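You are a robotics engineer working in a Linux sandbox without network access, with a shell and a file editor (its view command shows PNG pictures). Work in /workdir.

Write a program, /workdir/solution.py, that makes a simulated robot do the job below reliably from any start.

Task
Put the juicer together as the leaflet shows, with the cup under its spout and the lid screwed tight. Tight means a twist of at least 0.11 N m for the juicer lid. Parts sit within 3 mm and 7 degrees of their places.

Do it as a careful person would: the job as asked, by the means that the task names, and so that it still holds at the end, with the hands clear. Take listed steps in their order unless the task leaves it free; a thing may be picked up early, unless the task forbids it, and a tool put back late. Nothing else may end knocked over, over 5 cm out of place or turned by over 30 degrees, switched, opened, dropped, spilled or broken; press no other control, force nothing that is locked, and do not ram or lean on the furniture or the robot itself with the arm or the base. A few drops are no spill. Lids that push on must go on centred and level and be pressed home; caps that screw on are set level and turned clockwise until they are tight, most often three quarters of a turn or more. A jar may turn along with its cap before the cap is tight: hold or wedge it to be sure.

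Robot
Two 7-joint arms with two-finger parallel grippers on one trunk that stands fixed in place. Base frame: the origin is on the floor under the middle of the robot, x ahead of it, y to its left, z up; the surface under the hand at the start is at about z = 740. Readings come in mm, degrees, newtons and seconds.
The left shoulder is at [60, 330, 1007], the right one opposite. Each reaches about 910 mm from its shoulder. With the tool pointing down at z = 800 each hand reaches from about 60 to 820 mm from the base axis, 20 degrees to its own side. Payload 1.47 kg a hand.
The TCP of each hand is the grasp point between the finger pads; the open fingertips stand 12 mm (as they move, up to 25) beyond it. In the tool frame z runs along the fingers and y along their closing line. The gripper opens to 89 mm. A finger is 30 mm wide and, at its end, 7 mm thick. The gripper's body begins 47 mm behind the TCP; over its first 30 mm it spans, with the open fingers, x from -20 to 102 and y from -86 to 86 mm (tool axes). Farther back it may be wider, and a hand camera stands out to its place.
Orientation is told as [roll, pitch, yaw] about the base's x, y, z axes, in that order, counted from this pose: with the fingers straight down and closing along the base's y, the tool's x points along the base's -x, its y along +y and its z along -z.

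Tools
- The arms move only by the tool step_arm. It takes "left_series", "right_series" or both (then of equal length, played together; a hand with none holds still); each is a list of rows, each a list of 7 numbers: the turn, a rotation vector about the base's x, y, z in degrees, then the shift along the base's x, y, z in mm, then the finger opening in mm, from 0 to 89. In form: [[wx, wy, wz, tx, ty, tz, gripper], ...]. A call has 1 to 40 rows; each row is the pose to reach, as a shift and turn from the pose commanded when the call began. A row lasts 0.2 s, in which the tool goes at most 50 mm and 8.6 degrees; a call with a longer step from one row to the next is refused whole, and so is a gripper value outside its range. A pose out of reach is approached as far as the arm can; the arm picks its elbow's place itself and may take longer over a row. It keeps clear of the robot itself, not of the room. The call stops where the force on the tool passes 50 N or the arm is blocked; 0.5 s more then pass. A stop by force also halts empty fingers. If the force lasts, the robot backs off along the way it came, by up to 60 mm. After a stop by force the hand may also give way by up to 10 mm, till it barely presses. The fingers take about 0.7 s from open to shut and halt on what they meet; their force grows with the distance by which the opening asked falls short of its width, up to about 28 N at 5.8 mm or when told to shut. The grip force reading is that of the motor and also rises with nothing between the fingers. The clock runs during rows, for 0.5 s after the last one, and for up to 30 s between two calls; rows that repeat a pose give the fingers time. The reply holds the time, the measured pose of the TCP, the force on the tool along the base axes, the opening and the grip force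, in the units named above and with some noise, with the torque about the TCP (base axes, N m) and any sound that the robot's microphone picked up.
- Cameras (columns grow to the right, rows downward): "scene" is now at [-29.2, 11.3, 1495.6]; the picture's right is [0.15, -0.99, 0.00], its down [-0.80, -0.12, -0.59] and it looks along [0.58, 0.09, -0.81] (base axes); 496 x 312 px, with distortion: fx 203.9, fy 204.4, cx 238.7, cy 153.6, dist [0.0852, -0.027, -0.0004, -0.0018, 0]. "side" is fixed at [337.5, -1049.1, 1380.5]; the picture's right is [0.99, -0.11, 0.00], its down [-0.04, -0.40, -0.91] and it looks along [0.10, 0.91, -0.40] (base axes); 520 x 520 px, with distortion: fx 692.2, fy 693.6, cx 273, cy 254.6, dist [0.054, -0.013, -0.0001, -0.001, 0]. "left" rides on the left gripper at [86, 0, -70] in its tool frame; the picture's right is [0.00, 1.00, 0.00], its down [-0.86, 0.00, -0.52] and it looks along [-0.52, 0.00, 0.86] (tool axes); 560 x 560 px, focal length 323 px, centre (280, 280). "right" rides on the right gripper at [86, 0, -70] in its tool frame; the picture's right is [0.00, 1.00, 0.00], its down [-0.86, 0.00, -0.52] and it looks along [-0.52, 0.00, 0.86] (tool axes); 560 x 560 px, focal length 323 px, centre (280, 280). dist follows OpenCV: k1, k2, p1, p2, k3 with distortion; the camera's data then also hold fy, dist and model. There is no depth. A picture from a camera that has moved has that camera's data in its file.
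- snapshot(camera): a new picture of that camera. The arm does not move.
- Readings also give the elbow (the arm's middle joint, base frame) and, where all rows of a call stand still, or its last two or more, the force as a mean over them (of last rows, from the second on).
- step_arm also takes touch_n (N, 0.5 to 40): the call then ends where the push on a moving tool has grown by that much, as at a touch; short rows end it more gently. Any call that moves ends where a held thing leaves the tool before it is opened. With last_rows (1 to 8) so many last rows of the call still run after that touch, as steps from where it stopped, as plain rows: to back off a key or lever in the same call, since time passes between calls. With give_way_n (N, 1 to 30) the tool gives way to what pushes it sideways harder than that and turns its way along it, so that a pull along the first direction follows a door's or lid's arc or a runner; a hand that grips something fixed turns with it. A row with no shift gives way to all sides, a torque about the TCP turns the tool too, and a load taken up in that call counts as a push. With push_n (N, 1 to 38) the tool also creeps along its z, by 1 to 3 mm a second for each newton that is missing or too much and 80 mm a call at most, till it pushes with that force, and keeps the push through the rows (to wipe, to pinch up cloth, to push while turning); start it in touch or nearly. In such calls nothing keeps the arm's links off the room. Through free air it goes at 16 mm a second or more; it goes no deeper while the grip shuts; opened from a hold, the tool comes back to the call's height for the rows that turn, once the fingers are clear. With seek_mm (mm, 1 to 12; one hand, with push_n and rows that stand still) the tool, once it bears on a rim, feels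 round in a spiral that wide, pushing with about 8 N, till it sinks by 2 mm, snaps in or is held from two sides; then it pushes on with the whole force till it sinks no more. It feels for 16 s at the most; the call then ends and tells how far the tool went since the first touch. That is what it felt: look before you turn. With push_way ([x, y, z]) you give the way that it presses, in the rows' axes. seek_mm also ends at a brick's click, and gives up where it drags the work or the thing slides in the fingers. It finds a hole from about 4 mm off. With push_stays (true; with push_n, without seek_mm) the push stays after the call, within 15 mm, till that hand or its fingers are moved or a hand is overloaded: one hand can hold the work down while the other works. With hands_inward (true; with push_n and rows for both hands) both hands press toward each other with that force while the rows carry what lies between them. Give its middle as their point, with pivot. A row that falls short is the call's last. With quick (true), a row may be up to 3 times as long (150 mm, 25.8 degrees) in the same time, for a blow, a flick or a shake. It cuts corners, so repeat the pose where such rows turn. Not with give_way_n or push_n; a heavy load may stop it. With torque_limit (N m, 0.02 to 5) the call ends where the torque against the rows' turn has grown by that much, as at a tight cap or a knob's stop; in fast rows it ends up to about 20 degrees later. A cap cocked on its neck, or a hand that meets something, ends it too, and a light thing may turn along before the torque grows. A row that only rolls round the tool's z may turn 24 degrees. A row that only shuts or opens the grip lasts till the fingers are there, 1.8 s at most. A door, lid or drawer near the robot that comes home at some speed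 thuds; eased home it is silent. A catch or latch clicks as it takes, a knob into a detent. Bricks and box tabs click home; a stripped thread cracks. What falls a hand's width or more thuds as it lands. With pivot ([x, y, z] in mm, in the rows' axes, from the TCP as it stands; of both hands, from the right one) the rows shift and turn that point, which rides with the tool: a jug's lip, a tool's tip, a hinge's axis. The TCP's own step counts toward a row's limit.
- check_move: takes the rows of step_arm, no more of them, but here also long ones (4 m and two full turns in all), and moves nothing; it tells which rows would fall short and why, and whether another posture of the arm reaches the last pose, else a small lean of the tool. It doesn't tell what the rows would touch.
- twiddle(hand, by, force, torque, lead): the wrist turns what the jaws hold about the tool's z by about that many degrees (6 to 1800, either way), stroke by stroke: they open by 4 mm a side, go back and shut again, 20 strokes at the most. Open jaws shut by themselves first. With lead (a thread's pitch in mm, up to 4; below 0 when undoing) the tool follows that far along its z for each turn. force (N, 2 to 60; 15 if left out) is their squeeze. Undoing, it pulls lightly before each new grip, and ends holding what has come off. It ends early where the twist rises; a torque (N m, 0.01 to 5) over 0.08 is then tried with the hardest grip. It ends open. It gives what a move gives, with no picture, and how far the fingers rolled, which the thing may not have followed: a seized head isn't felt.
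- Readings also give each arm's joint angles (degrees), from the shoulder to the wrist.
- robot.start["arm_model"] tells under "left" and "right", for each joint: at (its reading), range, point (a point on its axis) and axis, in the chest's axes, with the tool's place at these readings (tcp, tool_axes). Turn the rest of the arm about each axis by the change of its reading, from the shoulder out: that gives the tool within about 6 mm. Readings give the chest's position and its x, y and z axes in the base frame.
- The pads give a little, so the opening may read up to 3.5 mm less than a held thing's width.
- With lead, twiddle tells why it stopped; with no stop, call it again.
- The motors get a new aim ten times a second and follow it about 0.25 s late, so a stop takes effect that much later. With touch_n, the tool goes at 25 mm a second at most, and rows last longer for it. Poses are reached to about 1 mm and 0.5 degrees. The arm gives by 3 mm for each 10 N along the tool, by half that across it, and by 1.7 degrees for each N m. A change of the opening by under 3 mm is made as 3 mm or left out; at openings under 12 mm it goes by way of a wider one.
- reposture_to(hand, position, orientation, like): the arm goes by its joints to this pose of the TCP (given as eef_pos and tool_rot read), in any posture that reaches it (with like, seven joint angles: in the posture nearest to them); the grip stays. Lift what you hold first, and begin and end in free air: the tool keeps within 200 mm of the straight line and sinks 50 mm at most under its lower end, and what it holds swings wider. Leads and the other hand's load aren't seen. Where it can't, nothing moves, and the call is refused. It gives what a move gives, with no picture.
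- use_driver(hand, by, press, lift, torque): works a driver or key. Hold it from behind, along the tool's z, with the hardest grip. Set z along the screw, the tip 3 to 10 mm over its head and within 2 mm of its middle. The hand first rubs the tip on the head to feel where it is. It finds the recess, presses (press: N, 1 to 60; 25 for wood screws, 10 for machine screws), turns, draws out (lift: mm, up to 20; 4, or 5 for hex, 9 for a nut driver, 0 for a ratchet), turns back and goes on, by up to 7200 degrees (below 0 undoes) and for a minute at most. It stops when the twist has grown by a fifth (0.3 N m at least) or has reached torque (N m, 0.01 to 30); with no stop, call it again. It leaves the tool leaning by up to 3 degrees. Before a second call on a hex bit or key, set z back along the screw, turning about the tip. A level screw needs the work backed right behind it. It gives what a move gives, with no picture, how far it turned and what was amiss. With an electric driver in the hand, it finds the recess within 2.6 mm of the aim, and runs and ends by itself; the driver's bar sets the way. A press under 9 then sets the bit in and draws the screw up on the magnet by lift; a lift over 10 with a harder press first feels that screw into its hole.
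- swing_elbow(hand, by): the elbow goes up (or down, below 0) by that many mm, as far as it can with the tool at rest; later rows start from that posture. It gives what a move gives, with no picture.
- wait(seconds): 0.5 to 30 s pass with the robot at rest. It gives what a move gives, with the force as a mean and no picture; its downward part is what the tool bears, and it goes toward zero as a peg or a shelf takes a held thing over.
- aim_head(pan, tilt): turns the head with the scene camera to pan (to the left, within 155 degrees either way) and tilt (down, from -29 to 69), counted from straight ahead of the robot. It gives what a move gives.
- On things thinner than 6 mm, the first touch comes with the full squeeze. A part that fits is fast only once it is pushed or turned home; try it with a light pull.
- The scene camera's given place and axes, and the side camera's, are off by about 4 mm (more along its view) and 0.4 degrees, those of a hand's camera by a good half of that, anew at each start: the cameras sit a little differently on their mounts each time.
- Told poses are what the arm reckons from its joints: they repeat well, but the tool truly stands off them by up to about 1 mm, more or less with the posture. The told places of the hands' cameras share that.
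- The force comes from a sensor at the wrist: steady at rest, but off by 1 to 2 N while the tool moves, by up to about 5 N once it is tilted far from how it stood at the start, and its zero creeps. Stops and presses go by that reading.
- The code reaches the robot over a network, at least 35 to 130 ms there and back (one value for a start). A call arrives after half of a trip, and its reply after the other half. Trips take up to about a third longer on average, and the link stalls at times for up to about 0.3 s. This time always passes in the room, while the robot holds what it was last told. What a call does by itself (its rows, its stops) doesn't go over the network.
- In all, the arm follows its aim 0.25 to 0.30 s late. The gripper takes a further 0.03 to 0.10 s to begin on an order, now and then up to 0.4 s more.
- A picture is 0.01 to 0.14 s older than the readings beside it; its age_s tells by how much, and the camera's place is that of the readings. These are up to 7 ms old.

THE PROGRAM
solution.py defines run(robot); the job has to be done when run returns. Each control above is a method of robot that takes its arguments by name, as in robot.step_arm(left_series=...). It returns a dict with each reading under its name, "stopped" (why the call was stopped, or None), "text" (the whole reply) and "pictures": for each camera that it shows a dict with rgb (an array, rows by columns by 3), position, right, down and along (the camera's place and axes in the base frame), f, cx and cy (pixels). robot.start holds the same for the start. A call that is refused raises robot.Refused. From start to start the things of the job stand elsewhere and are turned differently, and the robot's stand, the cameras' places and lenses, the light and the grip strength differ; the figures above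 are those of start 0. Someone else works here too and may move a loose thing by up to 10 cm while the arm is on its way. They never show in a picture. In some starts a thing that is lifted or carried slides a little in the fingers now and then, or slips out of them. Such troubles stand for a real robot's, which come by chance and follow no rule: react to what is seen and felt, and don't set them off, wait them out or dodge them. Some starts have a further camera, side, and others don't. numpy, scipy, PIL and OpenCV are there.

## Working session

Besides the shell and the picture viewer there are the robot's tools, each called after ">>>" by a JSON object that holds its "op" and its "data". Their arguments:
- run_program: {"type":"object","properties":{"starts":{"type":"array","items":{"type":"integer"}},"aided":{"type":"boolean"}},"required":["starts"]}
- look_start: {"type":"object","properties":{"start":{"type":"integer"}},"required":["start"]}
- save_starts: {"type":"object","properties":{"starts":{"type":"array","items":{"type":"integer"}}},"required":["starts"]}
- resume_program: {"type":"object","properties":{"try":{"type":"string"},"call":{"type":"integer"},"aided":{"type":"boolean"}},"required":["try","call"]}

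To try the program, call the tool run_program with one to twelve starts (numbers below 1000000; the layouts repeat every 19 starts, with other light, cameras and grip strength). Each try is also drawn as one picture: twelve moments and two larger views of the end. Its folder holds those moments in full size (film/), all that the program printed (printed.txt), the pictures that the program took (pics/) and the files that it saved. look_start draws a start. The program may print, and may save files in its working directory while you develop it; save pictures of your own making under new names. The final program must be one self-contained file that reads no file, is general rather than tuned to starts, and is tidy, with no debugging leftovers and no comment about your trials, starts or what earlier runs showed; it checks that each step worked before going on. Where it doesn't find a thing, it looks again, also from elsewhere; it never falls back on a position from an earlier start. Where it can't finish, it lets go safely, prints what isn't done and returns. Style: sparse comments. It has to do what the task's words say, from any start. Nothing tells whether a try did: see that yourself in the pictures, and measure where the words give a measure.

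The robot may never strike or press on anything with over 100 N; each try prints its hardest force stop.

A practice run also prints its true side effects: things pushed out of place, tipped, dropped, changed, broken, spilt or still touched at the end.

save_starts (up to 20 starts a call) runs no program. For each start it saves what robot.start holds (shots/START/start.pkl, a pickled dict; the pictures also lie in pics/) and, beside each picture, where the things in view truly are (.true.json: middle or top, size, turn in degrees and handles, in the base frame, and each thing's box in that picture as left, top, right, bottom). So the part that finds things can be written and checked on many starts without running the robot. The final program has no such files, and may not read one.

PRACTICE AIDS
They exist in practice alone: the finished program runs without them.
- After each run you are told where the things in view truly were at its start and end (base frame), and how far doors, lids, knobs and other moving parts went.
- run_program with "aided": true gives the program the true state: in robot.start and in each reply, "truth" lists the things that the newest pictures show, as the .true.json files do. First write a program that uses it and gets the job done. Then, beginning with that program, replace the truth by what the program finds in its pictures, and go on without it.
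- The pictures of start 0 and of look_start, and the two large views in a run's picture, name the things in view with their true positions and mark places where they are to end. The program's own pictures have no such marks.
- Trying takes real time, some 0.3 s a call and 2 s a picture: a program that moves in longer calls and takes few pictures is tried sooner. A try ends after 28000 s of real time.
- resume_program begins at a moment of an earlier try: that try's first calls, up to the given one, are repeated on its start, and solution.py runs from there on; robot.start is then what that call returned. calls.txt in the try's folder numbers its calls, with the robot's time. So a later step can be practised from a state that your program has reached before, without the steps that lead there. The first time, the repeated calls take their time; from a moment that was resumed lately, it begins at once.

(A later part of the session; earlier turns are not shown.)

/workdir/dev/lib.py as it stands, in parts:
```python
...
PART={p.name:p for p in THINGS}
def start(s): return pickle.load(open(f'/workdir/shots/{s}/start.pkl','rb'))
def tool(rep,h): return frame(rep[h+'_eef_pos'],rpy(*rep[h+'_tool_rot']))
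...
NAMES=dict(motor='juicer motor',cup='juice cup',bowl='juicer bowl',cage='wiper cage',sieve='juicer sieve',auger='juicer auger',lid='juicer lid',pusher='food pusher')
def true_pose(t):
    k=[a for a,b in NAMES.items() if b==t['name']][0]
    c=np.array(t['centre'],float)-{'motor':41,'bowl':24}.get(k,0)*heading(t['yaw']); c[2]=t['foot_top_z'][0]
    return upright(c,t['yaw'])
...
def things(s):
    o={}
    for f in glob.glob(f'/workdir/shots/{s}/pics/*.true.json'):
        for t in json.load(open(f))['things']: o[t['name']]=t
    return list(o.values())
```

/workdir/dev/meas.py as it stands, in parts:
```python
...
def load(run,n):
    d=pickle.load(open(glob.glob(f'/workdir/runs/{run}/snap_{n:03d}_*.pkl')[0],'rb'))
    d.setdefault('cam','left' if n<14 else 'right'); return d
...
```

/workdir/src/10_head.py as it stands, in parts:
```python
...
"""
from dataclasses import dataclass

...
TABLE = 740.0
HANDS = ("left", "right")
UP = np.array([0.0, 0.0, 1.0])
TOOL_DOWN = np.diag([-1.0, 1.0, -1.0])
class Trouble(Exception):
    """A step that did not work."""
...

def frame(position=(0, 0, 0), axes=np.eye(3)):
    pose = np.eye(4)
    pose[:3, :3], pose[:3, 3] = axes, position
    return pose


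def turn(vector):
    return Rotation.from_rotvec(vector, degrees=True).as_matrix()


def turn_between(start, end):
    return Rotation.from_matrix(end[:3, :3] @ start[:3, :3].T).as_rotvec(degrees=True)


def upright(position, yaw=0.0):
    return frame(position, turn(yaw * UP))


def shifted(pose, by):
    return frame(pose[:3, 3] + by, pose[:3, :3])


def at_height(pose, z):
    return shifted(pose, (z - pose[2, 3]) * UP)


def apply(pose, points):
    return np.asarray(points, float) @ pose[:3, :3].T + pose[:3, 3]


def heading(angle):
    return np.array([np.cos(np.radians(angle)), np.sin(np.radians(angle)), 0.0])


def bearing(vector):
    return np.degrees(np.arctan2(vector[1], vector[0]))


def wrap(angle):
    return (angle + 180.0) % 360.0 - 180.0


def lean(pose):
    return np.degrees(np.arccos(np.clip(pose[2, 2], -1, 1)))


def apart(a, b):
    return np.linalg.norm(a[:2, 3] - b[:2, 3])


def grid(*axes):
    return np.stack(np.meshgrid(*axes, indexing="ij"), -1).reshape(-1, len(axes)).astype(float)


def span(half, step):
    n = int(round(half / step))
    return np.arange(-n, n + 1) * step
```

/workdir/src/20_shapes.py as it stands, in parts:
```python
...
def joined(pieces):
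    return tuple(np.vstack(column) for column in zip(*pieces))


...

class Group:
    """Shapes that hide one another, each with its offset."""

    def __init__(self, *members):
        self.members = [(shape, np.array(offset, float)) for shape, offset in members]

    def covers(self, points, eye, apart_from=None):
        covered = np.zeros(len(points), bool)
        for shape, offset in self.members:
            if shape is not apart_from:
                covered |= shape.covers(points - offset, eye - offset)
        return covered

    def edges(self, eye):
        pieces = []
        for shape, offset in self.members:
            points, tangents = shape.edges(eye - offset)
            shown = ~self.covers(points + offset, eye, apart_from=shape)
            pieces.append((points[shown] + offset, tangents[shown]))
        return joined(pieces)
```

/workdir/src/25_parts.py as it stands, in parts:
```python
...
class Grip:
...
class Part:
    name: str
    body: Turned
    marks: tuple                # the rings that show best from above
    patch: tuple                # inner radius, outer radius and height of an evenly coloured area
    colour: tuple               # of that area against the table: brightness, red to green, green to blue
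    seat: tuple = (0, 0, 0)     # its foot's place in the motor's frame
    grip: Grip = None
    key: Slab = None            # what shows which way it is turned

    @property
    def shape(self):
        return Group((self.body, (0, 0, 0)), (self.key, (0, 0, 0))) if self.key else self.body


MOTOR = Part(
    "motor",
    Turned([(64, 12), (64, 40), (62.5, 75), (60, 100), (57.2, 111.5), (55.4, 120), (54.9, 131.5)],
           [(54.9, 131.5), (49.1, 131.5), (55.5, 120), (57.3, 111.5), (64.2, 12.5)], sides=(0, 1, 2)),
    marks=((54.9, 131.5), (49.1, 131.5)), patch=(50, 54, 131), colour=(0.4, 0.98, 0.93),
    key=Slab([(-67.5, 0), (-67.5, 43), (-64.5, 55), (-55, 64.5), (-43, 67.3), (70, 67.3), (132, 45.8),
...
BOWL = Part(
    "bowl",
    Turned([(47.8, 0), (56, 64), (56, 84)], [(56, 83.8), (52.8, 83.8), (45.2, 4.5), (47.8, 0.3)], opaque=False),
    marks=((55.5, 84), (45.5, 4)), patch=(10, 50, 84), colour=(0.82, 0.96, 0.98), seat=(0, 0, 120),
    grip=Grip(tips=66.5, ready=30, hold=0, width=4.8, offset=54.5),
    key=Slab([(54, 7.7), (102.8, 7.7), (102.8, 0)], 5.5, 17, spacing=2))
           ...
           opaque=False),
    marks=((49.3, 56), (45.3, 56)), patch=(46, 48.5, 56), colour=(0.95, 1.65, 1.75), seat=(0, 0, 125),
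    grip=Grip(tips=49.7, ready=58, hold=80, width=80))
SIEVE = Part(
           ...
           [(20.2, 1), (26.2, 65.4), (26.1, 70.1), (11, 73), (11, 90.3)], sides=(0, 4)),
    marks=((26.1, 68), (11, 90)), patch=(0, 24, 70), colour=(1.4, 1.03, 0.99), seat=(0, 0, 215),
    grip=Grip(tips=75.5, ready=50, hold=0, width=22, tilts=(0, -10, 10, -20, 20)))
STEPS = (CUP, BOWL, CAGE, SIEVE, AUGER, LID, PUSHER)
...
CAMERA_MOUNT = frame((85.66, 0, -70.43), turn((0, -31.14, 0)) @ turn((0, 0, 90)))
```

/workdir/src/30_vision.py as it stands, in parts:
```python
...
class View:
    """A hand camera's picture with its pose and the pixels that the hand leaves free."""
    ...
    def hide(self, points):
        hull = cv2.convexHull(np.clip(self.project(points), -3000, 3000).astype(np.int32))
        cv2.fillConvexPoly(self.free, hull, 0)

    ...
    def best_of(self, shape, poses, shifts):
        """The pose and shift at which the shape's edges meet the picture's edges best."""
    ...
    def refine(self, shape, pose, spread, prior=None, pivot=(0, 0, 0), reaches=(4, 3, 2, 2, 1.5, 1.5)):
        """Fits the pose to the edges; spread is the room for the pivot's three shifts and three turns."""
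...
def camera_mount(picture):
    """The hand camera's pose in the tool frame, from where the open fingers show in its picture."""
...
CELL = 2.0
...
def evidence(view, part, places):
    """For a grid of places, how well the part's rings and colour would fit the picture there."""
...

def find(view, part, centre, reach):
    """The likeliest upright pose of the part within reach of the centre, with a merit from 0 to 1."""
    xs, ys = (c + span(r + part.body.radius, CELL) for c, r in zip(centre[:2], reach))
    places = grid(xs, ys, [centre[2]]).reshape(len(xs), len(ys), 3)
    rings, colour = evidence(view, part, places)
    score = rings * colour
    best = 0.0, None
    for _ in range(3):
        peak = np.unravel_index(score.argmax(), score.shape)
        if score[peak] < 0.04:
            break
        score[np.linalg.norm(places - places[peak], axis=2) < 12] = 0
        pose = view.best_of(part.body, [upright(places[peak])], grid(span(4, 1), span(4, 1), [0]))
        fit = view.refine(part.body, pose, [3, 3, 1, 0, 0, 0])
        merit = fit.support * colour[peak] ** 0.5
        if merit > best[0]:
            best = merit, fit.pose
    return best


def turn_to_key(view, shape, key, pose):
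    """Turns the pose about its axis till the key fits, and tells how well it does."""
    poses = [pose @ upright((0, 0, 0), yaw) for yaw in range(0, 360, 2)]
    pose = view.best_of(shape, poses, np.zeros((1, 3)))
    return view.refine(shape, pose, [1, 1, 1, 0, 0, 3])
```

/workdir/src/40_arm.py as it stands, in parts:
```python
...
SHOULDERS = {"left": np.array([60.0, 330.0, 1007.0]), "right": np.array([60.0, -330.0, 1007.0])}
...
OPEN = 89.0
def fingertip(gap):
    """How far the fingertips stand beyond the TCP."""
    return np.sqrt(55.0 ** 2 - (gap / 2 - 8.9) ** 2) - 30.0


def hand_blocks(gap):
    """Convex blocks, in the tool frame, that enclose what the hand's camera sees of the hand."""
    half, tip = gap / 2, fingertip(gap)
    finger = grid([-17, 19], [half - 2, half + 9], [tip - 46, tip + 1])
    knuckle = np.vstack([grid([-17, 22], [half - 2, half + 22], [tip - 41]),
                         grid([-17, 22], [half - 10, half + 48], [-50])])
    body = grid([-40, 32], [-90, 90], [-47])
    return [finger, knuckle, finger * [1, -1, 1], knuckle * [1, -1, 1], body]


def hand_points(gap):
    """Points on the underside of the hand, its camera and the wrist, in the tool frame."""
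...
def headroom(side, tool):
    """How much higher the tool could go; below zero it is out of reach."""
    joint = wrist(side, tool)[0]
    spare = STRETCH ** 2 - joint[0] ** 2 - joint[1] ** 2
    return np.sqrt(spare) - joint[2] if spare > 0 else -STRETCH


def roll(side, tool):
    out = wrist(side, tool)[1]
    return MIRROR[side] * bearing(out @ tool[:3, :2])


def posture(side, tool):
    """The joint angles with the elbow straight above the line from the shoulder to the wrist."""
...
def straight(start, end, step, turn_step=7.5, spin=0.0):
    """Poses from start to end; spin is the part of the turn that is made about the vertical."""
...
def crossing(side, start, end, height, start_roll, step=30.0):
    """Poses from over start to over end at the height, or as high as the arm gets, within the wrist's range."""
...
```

View /tmp/a.png

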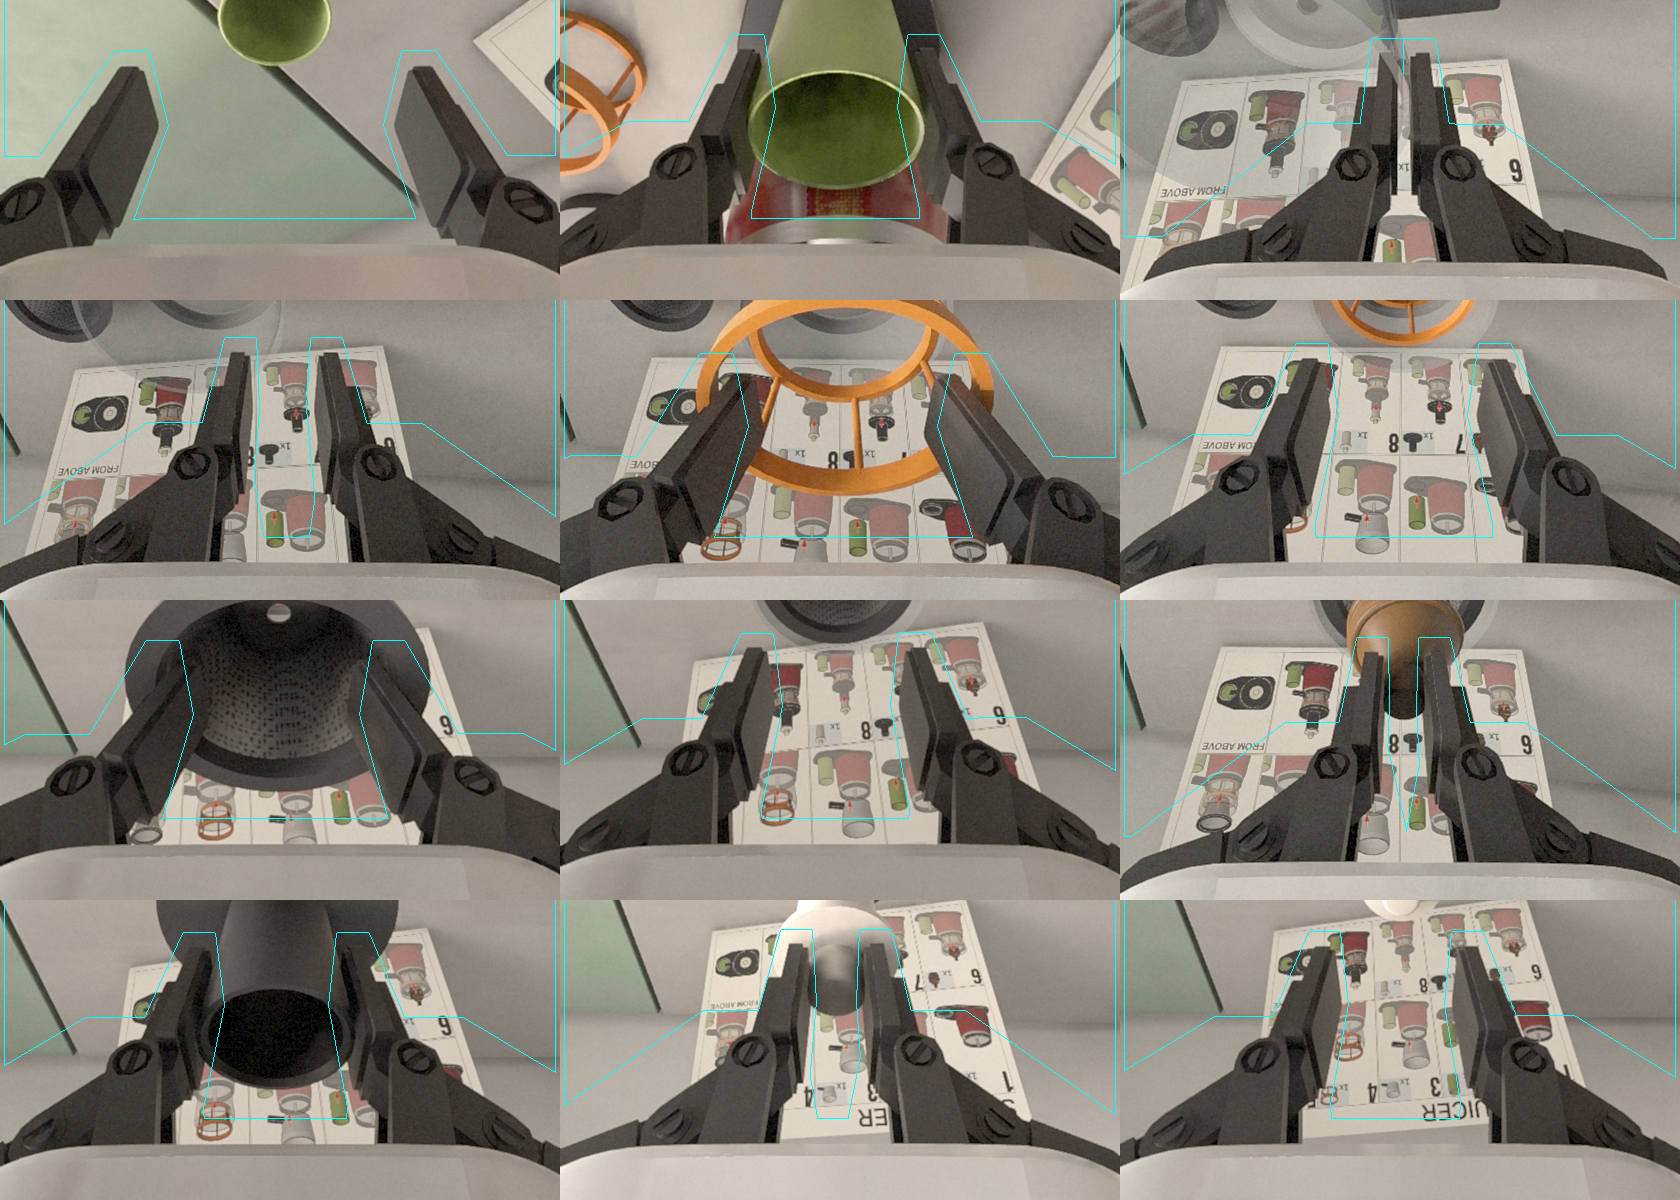

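```bash
cd /workdir && python - <<'E'
s=open('src/40_arm.py').read()
s=s.replace("finger = grid([-17, 19], [half - 2, half + 9], [tip - 46, tip + 1])","finger = grid([-16, 18], [half - 1, half + 8.5], [tip - 46, tip])")
s+='''

class Arm:
    """One arm with its gripper and camera."""

    def __init__(self, robot, side, readings):
        self.robot, self.side, self.readings = robot, side, readings
        self.aim = self.pose
        self.opening = OPEN
        self.mount = CAMERA_MOUNT
        self.load = None
        self.in_hand = np.eye(4)
        self.parked = False

    def read(self, name):
        return self.readings[f"{self.side}_{name}"]

    @property
    def pose(self):
        axes = Rotation.from_euler("xyz", self.read("tool_rot"), degrees=True).as_matrix()
        return frame(self.read("eef_pos"), axes @ TOOL_DOWN)

    def call(self, control, **arguments):
        try:
            reply = getattr(self.robot, control)(**arguments)
        except self.robot.Refused as refusal:
            raise Trouble(f"{control} was refused: {refusal}") from None
        self.readings.update(reply)
        return reply

    def arrived(self, goal):
        """Takes note of where the last call has left the arm's aim."""
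        miss, twist = np.linalg.norm((self.pose - goal)[:3, 3]), np.linalg.norm(turn_between(self.pose, goal))
        self.aim = goal if miss < 1.5 and twist < 1.2 and not self.readings["stopped"] else self.pose
        return miss < 4 and twist < 3 and not self.readings["stopped"]

    def follow(self, poses, **limits):
        """Goes through the poses, and tells whether it got to the last."""
        self.parked = False
        for first in range(0, len(poses), 20):
            batch = poses[first:first + 20]
            rows = [[*turn_between(self.aim, pose), *(pose - self.aim)[:3, 3], self.opening] for pose in batch]
            self.call("step_arm", **{f"{self.side}_series": np.round(rows, 3).tolist()}, **limits)
            if not self.arrived(batch[-1]):
                return False
        return True

    def move(self, goal, step=30.0):
        if not self.follow(straight(self.aim, goal, step)):
            raise Trouble(f"the {self.side} arm did not get through: {self.readings['stopped'] or 'out of reach'}")

    def feel(self, goal, newtons=5, step=5.0):
        """Goes slowly, and tells whether it got there without a touch."""
        return self.follow(straight(self.aim, goal, step), touch_n=newtons)

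    def rise(self, by, step=30.0):
        room = min(by, headroom(self.side, self.aim))
        if room > 1:
            self.move(shifted(self.aim, room * UP), step)

    def press(self, newtons, **options):
        self.call("step_arm", **{f"{self.side}_series": [[0, 0, 0, 0, 0, 0, self.opening]] * 4},
                  push_n=newtons, push_way=[0, 0, -1], **options)
        self.aim = self.pose

    def set_fingers(self, opening):
        self.opening = float(opening)
        self.follow([self.aim] * 2)

    def raise_elbow(self, goal):
        angles = Rotation.from_matrix(goal[:3, :3] @ TOOL_DOWN).as_euler("xyz", degrees=True)
        self.call("reposture_to", hand=self.side, position=goal[:3, 3].tolist(), orientation=angles.tolist(),
                  like=[float(angle) for angle in posture(self.side, goal)])
        if not self.arrived(goal):
            raise Trouble(f"the {self.side} arm did not get into its posture")

    def cross(self, goal, height):
        """Rises to the height and goes over to above the goal."""
        way = crossing(self.side, self.aim, goal, height, self.read("joint angles")[6], 30 if self.load else 36)
        if way[0][2, 3] > self.aim[2, 3] + 1:
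            self.move(way[0])
        elif way[0][2, 3] < self.aim[2, 3] - 1:
            way = crossing(self.side, self.aim, goal, self.aim[2, 3], self.read("joint angles")[6])
        if not self.follow(way[1:]):
            if self.readings["stopped"]:
                raise Trouble(f"the {self.side} arm was stopped: {self.readings['stopped']}")
            self.raise_elbow(way[-1])
        elif abs(self.read("joint angles")[2]) > 20 and not self.load:
            self.raise_elbow(way[-1])

    def view(self, picture):
        view = View(picture, self.pose @ self.mount)
        for block in hand_blocks(self.read("finger_gap")):
            view.hide(apply(self.pose, block))
        return view

    def picture(self):
        self.call("wait", seconds=0.5)
        return self.call("snapshot", camera=self.side)["pictures"][self.side]

    def look(self):
        return self.view(self.picture())
'''
open('src/40_arm.py','w').write(s)

s=open('src/20_shapes.py').read()
a=s.index('class Group:')
s=s[:a]+'''class Group:
    """Shapes that hide one another, each with its offset; screens only hide."""

    def __init__(self, members, screens=()):
        self.members, self.screens = list(members), list(screens)

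    def covers(self, points, eye, apart_from=None):
        covered = np.zeros(len(points), bool)
        for shape, offset in self.members + self.screens:
            if shape is not apart_from:
                covered |= shape.covers(points - offset, eye - offset)
        return covered

    def edges(self, eye):
        pieces = []
        for shape, offset in self.members:
            points, tangents = shape.edges(eye - offset)
            shown = ~self.covers(points + offset, eye, apart_from=shape)
            pieces.append((points[shown] + offset, tangents[shown]))
        return joined(pieces)


class Above:
    """The edges of a shape from some height up."""

    def __init__(self, shape, height):
        self.shape, self.height = shape, height

    def edges(self, eye):
        points, tangents = self.shape.edges(eye)
        shown = points[:, 2] >= self.height
        return points[shown], tangents[shown]
'''
open('src/20_shapes.py','w').write(s)

s=open('src/25_parts.py').read()
s=s.replace('''        return Group((self.body, (0, 0, 0)), (self.key, (0, 0, 0))) if self.key else self.body
''','''        return Group([(self.body, ORIGIN), (self.key, ORIGIN)]) if self.key else self.body
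''')
s=s.replace('''    grip: Grip = None
''','''    sunk: float = 0.0           # how much of it is hidden there
    grip: Grip = None
''')
s=s.replace("seat=(0, 0, 125),\n    grip=Grip(tips=49.7","seat=(0, 0, 125),\n    sunk=40, grip=Grip(tips=49.7").replace("seat=(0, 0, 125),\n    grip=Grip(tips=61.2","seat=(0, 0, 125),\n    sunk=62, grip=Grip(tips=61.2").replace("seat=(0, 0, 215),\n    grip","seat=(0, 0, 215),\n    sunk=62, grip")
open('src/25_parts.py','w').write(s)
s=open('src/10_head.py').read()
s=s.replace('UP = np.array','ORIGIN = np.zeros(3)\nUP = np.array').replace('def frame(position=(0, 0, 0)','def frame(position=ORIGIN').replace("def shifted(",'''def turned(pose, yaw):
    return pose @ upright(ORIGIN, yaw)


def shifted(''')
open('src/10_head.py','w').write(s)

s=open('src/30_vision.py').read()
a=s.index('def find(')
s=s[:a]+'''def turn_to_key(view, part, pose):
    """Turns the pose about its axis till the part's key fits, and tells how much of the key was seen."""
    key = Group([(part.key, ORIGIN)], screens=[(part.body, ORIGIN)])
    pose = view.best_of(key, [turned(pose, yaw) for yaw in range(0, 360, 2)], ORIGIN[None])
    pose = view.refine(part.shape, pose, [2, 2, 1, 0, 0, 3]).pose
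    fit = view.refine(key, pose, [0.3, 0.3, 0.3, 0, 0, 0.3], reaches=(1.5,))
    return pose, min(1.0, fit.support * fit.count / 22) * min(1.0, fit.support / 0.6)


def find(view, part, centre, reach):
    """The likeliest upright pose of the part within reach of the centre, with a merit from 0 to 1."""
    xs, ys = (c + span(r + part.body.radius, CELL) for c, r in zip(centre[:2], reach))
    places = grid(xs, ys, [centre[2]]).reshape(len(xs), len(ys), 3)
    rings, colour = evidence(view, part, places)
    score = rings * colour
    best = 0.0, None
    for _ in range(3):
        peak = np.unravel_index(score.argmax(), score.shape)
        if score[peak] < 0.04:
            break
        score[np.linalg.norm(places - places[peak], axis=2) < 12] = 0
        pose = view.best_of(part.body, [upright(places[peak])], grid(span(4, 1), span(4, 1), [0]))
        fit = view.refine(part.body, pose, [3, 3, 1, 0, 0, 0])
        merit, pose = fit.support * colour[peak] ** 0.5, fit.pose
        if part.key and merit > max(best[0], 0.2):
            pose, seen = turn_to_key(view, part, pose)
            merit *= 0.5 + 0.5 * seen
        if merit > best[0]:
            best = merit, pose
    return best
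'''
open('src/30_vision.py','w').write(s)
E
cat > src/50_plan.py <<'E'
# ---------------------------------------------------------------- planning

YAWS = np.arange(0, 360, 10)
HOVER = 60.0
NEVER = 1e6


def columns(part, pose):
    """Upright columns that enclose a thing, as x, y, radius and top."""
    bodies = [(0, radius, z) for radius, z in part.body.profile]
    if part is MOTOR:
        bodies += [(0, 14, 152), (0, 85, 12), (90, 66, 14)]
    if part is BOWL:
        bodies += [(85, 22, 18)]
    return [[*apply(pose, (x, 0, 0))[:2], radius, pose[2, 3] + z] for x, radius, z in bodies]


def clearance(points, obstacles):
    beside = np.linalg.norm(points[:, None, :2] - obstacles[:, :2], axis=2) - obstacles[:, 2]
    return np.maximum(beside, points[:, 2:] - obstacles[:, 3]).min(initial=NEVER)


def around(pose, obstacles):
    """The obstacles that don't stand on the pose's own axis."""
    return obstacles[np.linalg.norm(obstacles[:, :2] - pose[:2, 3], axis=1) > 12]


def drop_to(pose, obstacles):
    """The way down to the pose, from just over what stands on its axis."""
    under = np.linalg.norm(obstacles[:, :2] - pose[:2, 3], axis=1) <= 12
    return max(25.0, obstacles[under, 3].max(initial=0) + 8 - pose[2, 3])


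def grips(part):
    """The ways to hold a part, as tool poses in its frame."""
    grip = part.grip
    for tilt in grip.tilts:
        axes = turn((0, tilt, 0)) @ TOOL_DOWN
        for offset in sorted({grip.offset, -grip.offset}):
            tips = np.array([0, offset, grip.tips + 15 * abs(np.sin(np.radians(tilt)))])
            yield abs(tilt), frame(tips - fingertip(grip.width) * axes[:, 2], axes)


def stand_off(part, tool):
    """The tool drawn aside far enough for its camera to see past the held part."""
    return shifted(tool, -(40.0 if part.body.radius > 40 else 0.0) * heading(bearing(tool[:3, 0])))


def strain(side, part, tool, over, obstacles):
    """What speaks against working at the tool pose, coming down from the pose over it."""
    room = headroom(side, over)
    turn_used = max(abs(roll(side, tool)), abs(roll(side, over)))
    if room < 0 or turn_used > 155:
        return NEVER
    gap = clearance(apply(tool, hand_points(max(part.grip.ready, part.grip.hold))), obstacles)
    if gap < 4:
        return NEVER
    camera_to_leaflet = max(0.0, tool[0, 0])
    return 0.4 * max(0, 25 - gap) + 0.03 * max(0, 80 - room) + 0.1 * max(0, turn_used - 125) + 3 * camera_to_leaflet


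def placings(side, part, held, goal, obstacles):
    """The cost of setting the held part down, for each turn about the goal's axis."""
    drop, others = drop_to(goal, obstacles), around(goal, obstacles)
    tools = [turned(goal, yaw) @ held for yaw in YAWS]
    return np.array([strain(side, part, tool, shifted(stand_off(part, tool), drop * UP), others) for tool in tools])


def cruise_height(part, held, obstacles):
    """The TCP's height at which the part, or the empty hand, passes well over everything."""
    return obstacles[:, 3].max() + 30 + (held[2, 3] if part else 30)


def way_is_clear(side, part, held, start, end, obstacles):
    way = crossing(side, start, end, cruise_height(part, held, obstacles), roll(side, start))
    points = np.vstack([hand_points(part.grip.width), apply(np.linalg.inv(held), part.body.cloud)])
    return all(clearance(apply(pose, points), obstacles) > 6 for pose in way)


def plan_transfer(part, source, goal, obstacles):
    """The cheapest way to take the part to the goal with one hand: cost, hand and tool pose at the source."""
    options, others = [], around(source, obstacles)
    for side in HANDS:
        for tilt, held in grips(part):
            tools = [turned(source, yaw) @ held for yaw in YAWS]
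            takes = np.array([strain(side, part, tool, shifted(tool, HOVER * UP), others) for tool in tools])
            if takes.min() >= NEVER:
                continue
            puts = placings(side, part, held, goal, obstacles)
            if part.key:
                spout_from_camera = np.abs(wrap(YAWS + bearing(apply(held, CAMERA_MOUNT[:3, 3]))))
                costs = np.where(np.eye(len(YAWS)), takes + puts + 0.3 * np.maximum(spout_from_camera - 50, 0), NEVER)
            else:
                costs = takes[:, None] + puts
            turns = wrap(YAWS + bearing(goal[:3, 0]) - YAWS[:, None] - bearing(source[:3, 0]))
            costs = costs + 0.25 * tilt + 0.005 * np.abs(turns)
            for i, j in enumerate(costs.argmin(1)):
                options.append((costs[i, j], side, held, tools[i], turned(goal, YAWS[j]) @ held))
    for cost, side, held, take, put in sorted(options, key=lambda option: option[0])[:60]:
        if cost < NEVER and way_is_clear(side, part, held, take, stand_off(part, put), obstacles):
            return cost, side, take
    return None


def free_spots(part, table, obstacles):
    """Places on the known table top with room for the part, those within best reach of both arms first."""
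    hull = cv2.convexHull(np.float32(table))
    room = (104 if part.key else part.body.radius) + 20
    spots = [spot for spot in grid(np.arange(200, 900, 20), np.arange(-600, 600, 20), [TABLE])
             if cv2.pointPolygonTest(hull, (spot[0], spot[1]), True) > 10 and clearance(spot[None] - 999 * UP, obstacles) > room]
    return sorted(spots, key=lambda spot: max(550, *(np.linalg.norm((spot - at)[:2]) for at in SHOULDERS.values()))
                  - min(clearance(spot[None] - 999 * UP, obstacles), room + 40))
E
cat > /tmp/t9.py <<'E'
exec(open('/workdir/dev/lib.py').read())
import time
t0=time.time()
def leaf_gap(pts,t):
    # distance in front of the leaflet's face
    n=heading(t['yaw']-90); n=n if n[0]<0 else -n; c=np.array(t['centre']); d=(pts-c)@n; lat=np.abs((pts-c)@np.cross(n,UP))
    face=96.5-0.47*(pts[:,2]-740); g=np.maximum.reduce([(d-face)*.9,lat-210,pts[:,2]-1005]); return g.min()
for s in range(19):
    th=things(s); T={PART[k]:true_pose(t) for k,b in NAMES.items() for t in th if t['name']==b}; leaf=[t for t in th if 'leaflet' in t['name']][0]
    table=[p[:2,3] for p in T.values()]; out=[]
    for part in STEPS:
        ob=np.array([c for p,po in T.items() if p is not part for c in columns(p,po)]); goal=T[MOTOR]@frame(part.seat)
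        pl=plan_transfer(part,T[part],goal,ob); tag=''
        if pl is None:
            for sp in free_spots(part,table,ob)[:8]:
                mid=upright(sp,bearing(goal[:3,0])); a=plan_transfer(part,T[part],mid,ob); pl=a and plan_transfer(part,mid,goal,ob)
                if pl: tag=f'RELAY{sp[:2]}{a[1][0]}{a[0]:.0f}>'; break
        if pl is None: out.append(part.name+' NONE')
        else:
            c,side,take=pl; lg=leaf_gap(apply(take,hand_points(part.grip.ready)),leaf)
            out.append(f"{part.name} {tag}{side[0]}{c:.0f}"+(f" t{180-lean(take):.0f}" if lean(take)<179 else '')+(f" LEAF{lg:.0f}" if lg<30 else ''))
        T[part]=goal
    print(s,' | '.join(out))
print(time.time()-t0)
E
python /tmp/t9.py
```

```text
Traceback (most recent call last):
  File "/tmp/t9.py", line 9, in <module>
    th=things(s); T={PART[k]:true_pose(t) for k,b in NAMES.items() for t in th if t['name']==b}; leaf=[t for t in th if 'leaflet' in t['name']][0]
                                                                                                      ~~~~~~~~~~~~~~~~~~~~~~~~~~~~~~~~~~~~~~~~~^^^
IndexError: list index out of range
```

```bash
cd /workdir && sed -i "s/th=things(s);/th=things(s+38)+things(s+19)+things(s);/; s/if 'leaflet' in t\['name'\]\]\[0\]/if 'leaflet' in t['name']] or [dict(yaw=90,centre=[2000,0,0])]; leaf=leaf[0]/" /tmp/t9.py && python /tmp/t9.py
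```

```text
0 cup l6 t15 | bowl l3 | cage l0 | sieve r3 | auger l0 | lid l0 | pusher l0
1 cup RELAY[400.  40.]r4>l6 t15 | bowl l3 | cage l0 | sieve r1 | auger l0 | lid l0 | pusher l4 t10
2 cup r4 t15 | bowl l0 | cage l0 | sieve l0 | auger l0 | lid l0 | pusher l0
3 cup r5 | bowl l2 | cage l0 | sieve r0 | auger l0 | lid l0 | pusher r2
4 cup r6 | bowl l4 | cage r0 | sieve r0 | auger l1 | lid l0 | pusher r2
5 cup RELAY[560. -60.]r0>l5 t15 | bowl l1 | cage l0 | sieve r0 | auger l0 | lid l0 | pusher r4 t10
6 cup r8 | bowl l3 | cage l0 | sieve r0 | auger l0 | lid l0 | pusher r1
7 cup r4 t15 LEAF14 | bowl r0 | cage l0 | sieve l0 | auger l0 | lid l0 | pusher l0
8 cup l3 | bowl l3 | cage l0 | sieve r0 | auger l0 | lid l0 | pusher r0
9 cup r5 t15 | bowl l2 | cage l0 | sieve r0 | auger l0 | lid l0 | pusher r0
10 cup r4 t15 | bowl l1 | cage l0 | sieve l1 | auger l0 | lid l0 | pusher l2
11 cup r4 t15 | bowl l0 | cage r0 | sieve r0 | auger RELAY[420.   0.]l0>r1 | lid r0 | pusher r5 t10
12 cup l3 | bowl l1 | cage l0 | sieve RELAY[440.   0.]r0>l0 | auger l0 | lid l0 | pusher l2
13 cup r4 t15 | bowl l0 | cage l0 | sieve r0 | auger l0 | lid l0 | pusher r1
14 cup r5 t15 | bowl l2 | cage l0 | sieve r0 | auger l0 | lid r0 | pusher l0
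15 cup r3 | bowl r0 | cage l0 | sieve r0 | auger l0 | lid l0 | pusher r0
16 cup r3 | bowl l1 | cage l0 | sieve r0 | auger l1 | lid l0 | pusher r2
17 cup l4 t15 | bowl l1 | cage l0 | sieve l0 | auger l0 | lid l0 | pusher RELAY[420.  40.]r0>l1
18 cup r3 | bowl r2 | cage l0 | sieve l0 | auger l0 | lid l0 | pusher r0
8.353099346160889
```

```bash
cd /workdir && cat > src/60_job.py <<'E'
# ---------------------------------------------------------------- the job

LOOKOUT_HEIGHT = 1130.0
LOOKOUTS = (("left", 480, 400, -90), ("left", 480, 120, -90), ("right", 480, -360, 90), ("right", 480, -80, 100),
            ("right", 480, -100, -90), ("right", 520, -330, -45), ("right", 450, -200, 180),
            ("left", 480, 200, 90), ("left", 520, 330, 45), ("left", 450, 200, 180))
PARKING = {"left": (320, 480, 1120), "right": (320, -480, 1120)}
WORK_CENTRE, WORK_REACH = np.array([520, 30, TABLE]), (380, 640)
SURE, PLAUSIBLE = 0.45, 0.3
THREAD_DEPTH, THREAD_LEAD, TIGHT = 4.0, 3.0, 0.2


def pointing_down(position, yaw):
    return upright(position, yaw) @ frame(axes=TOOL_DOWN)


class Job:
    def __init__(self, robot):
        self.start = robot.start
        readings = {"stopped": None, **robot.start}
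        self.arms = {side: Arm(robot, side, readings) for side in HANDS}
        self.where = {}
        self.placed = []
        self.table = []

    # ---- what is known

    def seat(self, part):
        return self.where[MOTOR] @ frame(part.seat)

    def obstacles(self, without=None):
        poses = {**self.where, **{part: self.seat(part) for part in self.placed}}
        return np.array([column for part, pose in poses.items() if part is not without
                         for column in columns(part, pose)])

    def stack(self):
        """The shape of the motor with what has been put on it."""
        parts = [(part.shape, np.array(part.seat, float)) for part in (MOTOR, *self.placed)]
        return Group([member for member in parts if member[0] is not CUP.body],
                     screens=[member for member in parts if member[0] is CUP.body])

    def cruise(self, arm):
        return cruise_height(arm.load, np.linalg.inv(arm.in_hand), self.obstacles(arm.load))

    # ---- getting about

    def park(self, arm):
        if not arm.parked:
            side = arm.side
            spots = [pointing_down(PARKING[side], yaw) for yaw in YAWS]
            wanted = np.clip(arm.read("joint angles")[6], -110, 110)
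            spot = min(spots, key=lambda pose: abs(roll(side, pose) - wanted))
            arm.cross(spot, spot[2, 3])
            arm.parked = True

    def arm(self, side):
        """The arm of that side, with the other one out of its way."""
        for other in self.arms.values():
            if other.side != side:
                self.park(other)
        return self.arms[side]

    # ---- looking

    def calibrate(self):
        for side in HANDS:
            fit = camera_mount(self.start["pictures"][side])
            for _, x, y, yaw in [lookout for lookout in LOOKOUTS if lookout[0] == side][:3]:
                if fit.support > 0.75:
                    break
                arm = self.arm(side)
                arm.cross(pointing_down((x, y, LOOKOUT_HEIGHT), yaw), LOOKOUT_HEIGHT)
                fit = max(fit, camera_mount(arm.picture()), key=lambda candidate: candidate.support)
            self.arms[side].mount = fit.pose

    def lookouts(self, first=()):
        for side, x, y, yaw in (*first, *LOOKOUTS):
            arm = self.arm(side)
            arm.cross(pointing_down((x, y, LOOKOUT_HEIGHT), yaw), LOOKOUT_HEIGHT)
            yield arm.look()

    def survey(self, wanted, views, least=1):
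        best = {part: (0.0, None) for part in wanted}
        for number, view in enumerate(views, 1):
            for part in wanted:
                best[part] = max(best[part], find(view, part, WORK_CENTRE, WORK_REACH), key=lambda found: found[0])
            if number >= least and all(merit >= SURE for merit, _ in best.values()):
                break
        for part, (merit, pose) in best.items():
            if merit >= PLAUSIBLE:
                self.where[part] = pose
                self.table.append(pose[:2, 3])

    def locate(self, view, part):
        """The loose part's pose in a close view, also if it has been moved."""
        expected = self.where[part]
        pose = view.best_of(part.shape, [expected], grid(span(7, 1), span(7, 1), [0]))
        fit = view.refine(part.shape, pose, [3, 3, 1, 0, 0, 3 if part.key else 0])
        if fit.support >= 0.4 and fit.count >= 50:
            return fit.pose
        merit, pose = find(view, part, at_height(expected, TABLE)[:3, 3], (130, 130))
        return pose if merit >= PLAUSIBLE else None

    def locate_stack(self, view):
        stack = self.stack()
        top = (0, 0, self.obstacles()[:, 3].max() - TABLE)
        pose = view.best_of(stack, [self.where[MOTOR]], grid(span(5, 1), span(5, 1), [0]))
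        fit = view.refine(stack, pose, [2, 2, 1, 0.15, 0.15, 1], pivot=top)
        if fit.support < 0.35:
            raise Trouble("the motor is not where it was")
        self.where[MOTOR] = upright(apply(fit.pose, top) - top, bearing(fit.pose[:3, 0]))

    def check_hold(self, arm, view):
        """Measures how the load lies in the fingers, and takes it out of the view."""
        part = arm.load
        if not part.grip.inside and abs(arm.read("finger_gap") - part.grip.width) > 4:
            raise Trouble(f"the {part.name} is not in the fingers")
        expected = arm.pose @ arm.in_hand
        pose = view.best_of(part.shape, [expected], grid(span(2, 1), span(2, 1), np.arange(-12, 7)))
        fit = view.refine(part.shape, pose, [1.5, 1.5, 4, 2, 2, 2 if part.key else 0], prior=expected,
                          pivot=apply(np.linalg.inv(arm.in_hand), (0, 0, fingertip(part.grip.width) - 8)))
        if fit.support < 0.3:
            raise Trouble(f"the {part.name} does not show in the fingers")
        arm.in_hand = np.linalg.inv(arm.pose) @ fit.pose
        view.hide(apply(fit.pose, 1.02 * part.body.cloud))

    # ---- handling

    def pick(self, part, side, tool):
        """Takes the part up, unless it turns out to stand elsewhere."""
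        arm = self.arm(side)
        held = np.linalg.inv(self.where[part]) @ tool
        arm.opening = OPEN
        arm.cross(tool, max(self.cruise(arm), tool[2, 3] + HOVER))
        arm.move(shifted(tool, HOVER * UP))
        pose = self.locate(arm.look(), part)
        if pose is None:
            del self.where[part]
            return False
        moved = apart(pose, self.where[part]) > 10 or np.linalg.norm(turn_between(pose, self.where[part])) > 10
        self.where[part] = pose
        if moved:
            return False
        tool = pose @ held
        arm.opening = part.grip.ready
        arm.move(shifted(tool, 35 * UP), step=8)
        if not arm.feel(tool):
            raise Trouble(f"the fingers met something over the {part.name}")
        arm.set_fingers(part.grip.hold)
        arm.load, arm.in_hand = part, np.linalg.inv(arm.pose) @ pose
        arm.rise(40, step=10)
        self.check_hold(arm, arm.look())
        return True

    def tool_for(self, arm, goal):
        """The tool's pose that puts the load at the goal, a round one turned as it hangs."""
        if not arm.load.key:
            goal = upright(goal[:3, 3], bearing((arm.aim @ arm.in_hand)[:3, 0]))
        return goal @ np.linalg.inv(arm.in_hand)

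    def carry(self, arm, goal):
        part, held = arm.load, np.linalg.inv(arm.in_hand)
        costs = placings(arm.side, part, held, goal, self.obstacles(part))
        tools = [turned(goal, yaw) @ held for yaw in YAWS]
        costs += [0.005 * abs(roll(arm.side, tool) - arm.read("joint angles")[6]) for tool in tools]
        choice = 0 if part.key else costs.argmin()
        if costs[choice] >= NEVER:
            raise Trouble(f"the {part.name} can't be put down as it is held")
        arm.cross(stand_off(part, tools[choice]), self.cruise(arm))

    def let_go(self, arm):
        part, pose = arm.load, arm.pose @ arm.in_hand
        arm.set_fingers(part.grip.ready)
        arm.load, self.where[part] = None, pose
        arm.rise(35, step=7)
        arm.opening = OPEN
        arm.rise(35)

    def insert(self, arm):
        part = arm.load
        proud = THREAD_DEPTH if part is LID else 0.0
        for _ in range(6):
            view = arm.look()
            self.check_hold(arm, view)
            self.locate_stack(view)
            goal = shifted(self.seat(part), proud * UP)
            tool, drop = self.tool_for(arm, goal), drop_to(goal, self.obstacles(part))
            stand = shifted(stand_off(part, tool), drop * UP)
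            if arm.aim[2, 3] > stand[2, 3] + 35 or apart(arm.aim, stand) > 10:
                arm.move(at_height(stand, max(arm.aim[2, 3], stand[2, 3])), step=10)
                arm.feel(shifted(stand, min(10, headroom(arm.side, stand)) * UP), newtons=6)
                continue
            arm.move(at_height(tool, max(arm.aim[2, 3], stand[2, 3])), step=10)
            arm.feel(shifted(tool, (0 if part.grip.inside else -2) * UP))
            if arm.pose[2, 3] > tool[2, 3] + 2.5 and not part.grip.inside:
                arm.press(8, seek_mm=4)
            if arm.pose[2, 3] < tool[2, 3] + 2.5:
                return
            arm.rise(stand[2, 3] + 5 - arm.aim[2, 3], step=8)
            arm.move(at_height(stand, arm.aim[2, 3]), step=10)
        raise Trouble(f"the {part.name} does not go in")

    def tighten(self, arm):
        arm.press(6)
        for _ in range(3):
            reply = arm.call("twiddle", hand=arm.side, by=360, force=30, torque=TIGHT, lead=THREAD_LEAD)
            arm.aim = arm.pose
            if "torque asked for" in reply["text"]:
                return
        raise Trouble("the lid does not get tight")

    def check_seat(self, arm, part):
        view, seat = arm.look(), self.seat(part)
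        shape, top = Above(part.shape, part.sunk), (0, 0, part.body.height)
        pose = view.best_of(shape, [self.where[part]], grid(span(3, 1), span(3, 1), span(6, 1)))
        fit = view.refine(shape, pose, [2, 2, 3, 2, 2, 2 if part.key else 0], prior=self.where[part], pivot=top)
        self.where[part] = fit.pose
        if fit.support < 0.3:
            del self.where[part]
            raise Trouble(f"the {part.name} does not show in its place")
        miss = np.linalg.norm(apply(fit.pose, (0, 0, top[2] / 2)) - apply(seat, (0, 0, top[2] / 2)))
        if miss > 3.5 or lean(fit.pose) > 5:
            raise Trouble(f"the {part.name} sits {miss:.1f} mm and {lean(fit.pose):.0f} degrees off")

    def set_down(self, arm, spot):
        part = arm.load
        self.carry(arm, spot)
        self.check_hold(arm, arm.look())
        tool = self.tool_for(arm, spot)
        arm.move(at_height(tool, arm.aim[2, 3]))
        arm.feel(shifted(tool, (0 if part.grip.inside else -2) * UP))
        self.let_go(arm)

    def hand_over(self, part):
        """Moves the part to a place on the table from which it can be taken to its seat."""
        obstacles, seat = self.obstacles(part), self.seat(part)
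        for place in free_spots(part, self.table, obstacles)[:30]:
            spot = upright(place, bearing(seat[:3, 0]))
            plan = plan_transfer(part, spot, seat, obstacles) and plan_transfer(part, self.where[part], spot, obstacles)
            if plan:
                if self.pick(part, *plan[1:]):
                    self.set_down(self.arms[plan[1]], spot)
                return
        raise Trouble(f"no hand can bring the {part.name}")

    def attempt(self, part):
        """One go at a step; tells whether the part is now in its place."""
        if part not in self.where:
            self.survey([part], self.lookouts())
        if part not in self.where:
            raise Trouble(f"the {part.name} is not to be seen")
        plan = plan_transfer(part, self.where[part], self.seat(part), self.obstacles(part))
        if plan is None:
            self.hand_over(part)
            return False
        if not self.pick(part, *plan[1:]):
            return False
        arm = self.arms[plan[1]]
        self.carry(arm, self.seat(part))
        self.insert(arm)
        if part is LID:
            self.tighten(arm)
        self.let_go(arm)
        self.check_seat(arm, part)
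        return True

    def assemble(self):
        self.calibrate()
        at_start = [arm.view(self.start["pictures"][side]) for side, arm in self.arms.items()]
        self.survey(THINGS, chain(at_start, self.lookouts()), least=5)
        if MOTOR not in self.where:
            raise Trouble("the motor is not to be seen")
        for part in STEPS:
            if not any(self.attempt(part) for _ in range(6)):
                raise Trouble(f"the {part.name} could not be put in")
            self.placed.append(part)


def run(robot):
    job = Job(robot)
    try:
        job.assemble()
        for arm in job.arms.values():
            job.park(arm)
    except Trouble as trouble:
        print(f"Stopped: {trouble}.")
    missing = [part.name for part in STEPS if part not in job.placed]
    print(f"Not in place: {', '.join(missing)}." if missing else "The juicer is assembled and its lid is tight.")
E
sed -i 's/^from dataclasses import dataclass$/from dataclasses import dataclass\nfrom itertools import chain/' src/10_head.py
cat > dev/hooks.py <<'E'


# ======== development hooks ========
import pickle, time as _time, traceback
_N = dict(motor='juicer motor', cup='juice cup', bowl='juicer bowl', cage='wiper cage', sieve='juicer sieve', auger='juicer auger', lid='juicer lid', pusher='food pusher')
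_G = dict(truth={}, n=0, tag='', fit=None, job=None, calls=0)
def _true(name):
    t = _G['truth'].get(_N[name])
    if t is None: return None
    c = np.array(t['centre'], float) - {'motor': 41, 'bowl': 24}.get(name, 0) * heading(t['yaw'])
    return c, t
def _err(part, pose):
    r = _true(part.name)
    if r is None or pose is None: return ''
    c, t = r; h = t['size'][2] if t['tilt'] == 0 else part.body.height
    e = apply(pose, (0, 0, h / 2)) - c
    return f"err {e.round(1)} lean {lean(pose):.1f}/{t['tilt']}" + (f" dyaw {wrap(bearing(pose[:3,0])-t['yaw']):.1f}" if part.key else '')
def _say(*a): print(f"[{_G['calls']} {_G['job'].arms['left'].readings['time_s']:.0f}s]", *a)
_call = Arm.call
def call(self, control, **kw):
    rep = _call(self, control, **kw); _G['calls'] += 1
    for t in rep.get('truth') or []:
        old = _G['truth'].get(t['name']); held = [a.load and _N[a.load.name] for a in _G['job'].arms.values()]
        if old and t['name'] not in held and (np.linalg.norm(np.subtract(old['centre'], t['centre'])) > 3.5 or abs(old['tilt'] - t['tilt']) > 4):
            _say('  ** TRUTH MOVED', t['name'], old['centre'], old['yaw'], '->', t['centre'], t['yaw'], 'tilt', t['tilt'], 'during', control, _G['tag'], self.side, self.pose[:3, 3])
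        _G['truth'][t['name']] = t
    extra = [l[:170] for l in rep.get('text', '').split('\n') if not l.startswith(('left', 'right', 'chest', 'head', 'time'))]
    if control == 'snapshot':
        _G['n'] += 1; p = rep['pictures'][self.side]; j = _G['job']
        pickle.dump(dict(pic=p, cam=self.side, truth=dict(_G['truth']), rep={k: v for k, v in self.readings.items() if k not in ('pictures', 'arm_model')}, mount=self.mount, aim=self.aim, load=self.load and self.load.name, in_hand=self.in_hand,
                         where={k.name: v for k, v in j.where.items()}, placed=[k.name for k in j.placed]), open(f"snap_{_G['n']:03d}_{_G['tag']}.pkl", 'wb'))
    elif extra or control in ('reposture_to',) or 'push_n' in kw:
        _say('   ', control, self.side[0], self.pose[:3, 3], 'F', self.read('force'), 'j', np.round(self.read('joint angles')), extra)
    return rep
Arm.call = call
_refine = View.refine
def refine(self, *a, **k):
    f = _refine(self, *a, **k); _G['fit'] = f; return f
View.refine = refine
def _sup(): return f"#{_G['n']} sup {_G['fit'].support:.2f}/{_G['fit'].count}"
def _wrap(cls, name, before=None, after=None):
    inner = getattr(cls, name)
    def outer(self, *a, **k):
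        if before: before(self, *a)
        try: r = inner(self, *a, **k)
        except Trouble as t:
            if not getattr(t, 'told', 0): _say('  !! TROUBLE in', name, t, _sup()); t.told = 1
            raise
        if after: after(self, r, *a)
        return r
    setattr(cls, name, outer)
def _tag(t): _G['tag'] = t
_wrap(Job, 'survey', lambda s, *a: _tag('survey'), lambda s, r, w, *a: [_say('survey', p.name, p in s.where and s.where[p][:2, 3].round(), _err(p, s.where.get(p))) for p in w])
_wrap(Job, 'pick', lambda s, p, side, tool: (_tag('pick_' + p.name), _say('PICK', p.name, side, f"yaw {wrap(bearing(tool[:3,0])+180):.0f} tilt {180-lean(tool):.0f} roll {roll(side,tool):.0f} room {headroom(side,tool):.0f}")))
_wrap(Job, 'locate', None, lambda s, r, v, p: _say('  locate', _sup(), _err(p, r)))
_wrap(Job, 'locate_stack', None, lambda s, r, v: _say('  stack', _sup(), _err(MOTOR, s.where[MOTOR])))
_wrap(Job, 'check_hold', None, lambda s, r, a, v: _say('  hold', _sup(), 'in hand', apply(a.in_hand, (0, 0, 0)).round(1), 'gap', a.read('finger_gap'), _err(a.load, a.pose @ a.in_hand), 'aim', (a.pose - a.aim)[:3, 3].round(1), 'j3', a.read('joint angles')[2]))
_wrap(Job, 'insert', lambda s, a: _tag('insert_' + a.load.name), lambda s, r, a: _say('  inserted', (a.pose @ a.in_hand - s.seat(a.load))[:3, 3].round(1), 'F', a.read('force')))
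_wrap(Job, 'check_seat', lambda s, a, p: _tag('check_' + p.name), lambda s, r, a, p: _say('  seated', _sup(), (s.where[p] - s.seat(p))[:3, 3].round(1), _err(p, s.where[p]), 'TRUE', _true(p.name) and (_true(p.name)[0] - apply(upright(_true('motor')[0] * [1, 1, 0], _true('motor')[1]['yaw']), p.seat))[:2].round(1), _true(p.name) and _true(p.name)[1]['foot_top_z']))
_wrap(Job, 'set_down', lambda s, a, spot: (_tag('down_' + a.load.name), _say('SET DOWN', spot[:2, 3])))
_wrap(Job, 'attempt')
_init = Job.__init__
def init(self, robot):
    _init(self, robot); _G.update(job=self, truth={t['name']: t for t in robot.start.get('truth') or []}, n=0, calls=0)
Job.__init__ = init
_run = run
def run(robot):
    t = _time.time(); np.set_printoptions(suppress=True, linewidth=200)
    _run(robot); print('real', round(_time.time() - t), 'cpu', round(_time.process_time()))
E
cat > build.sh <<'E'
#!/bin/sh
cd /workdir
python - "$1" <<'P'
import glob,sys
s='\n\n'.join(open(f).read().rstrip('\n')+'\n' for f in sorted(glob.glob('src/*.py')))
if sys.argv[1]=='dev': s+=open('dev/hooks.py').read()
open('solution.py','w').write(s); compile(s,'s','exec'); print(len(s.split('\n')),'lines')
P
E
chmod +x build.sh; ./build.sh dev
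```

```text
1143 lines
```

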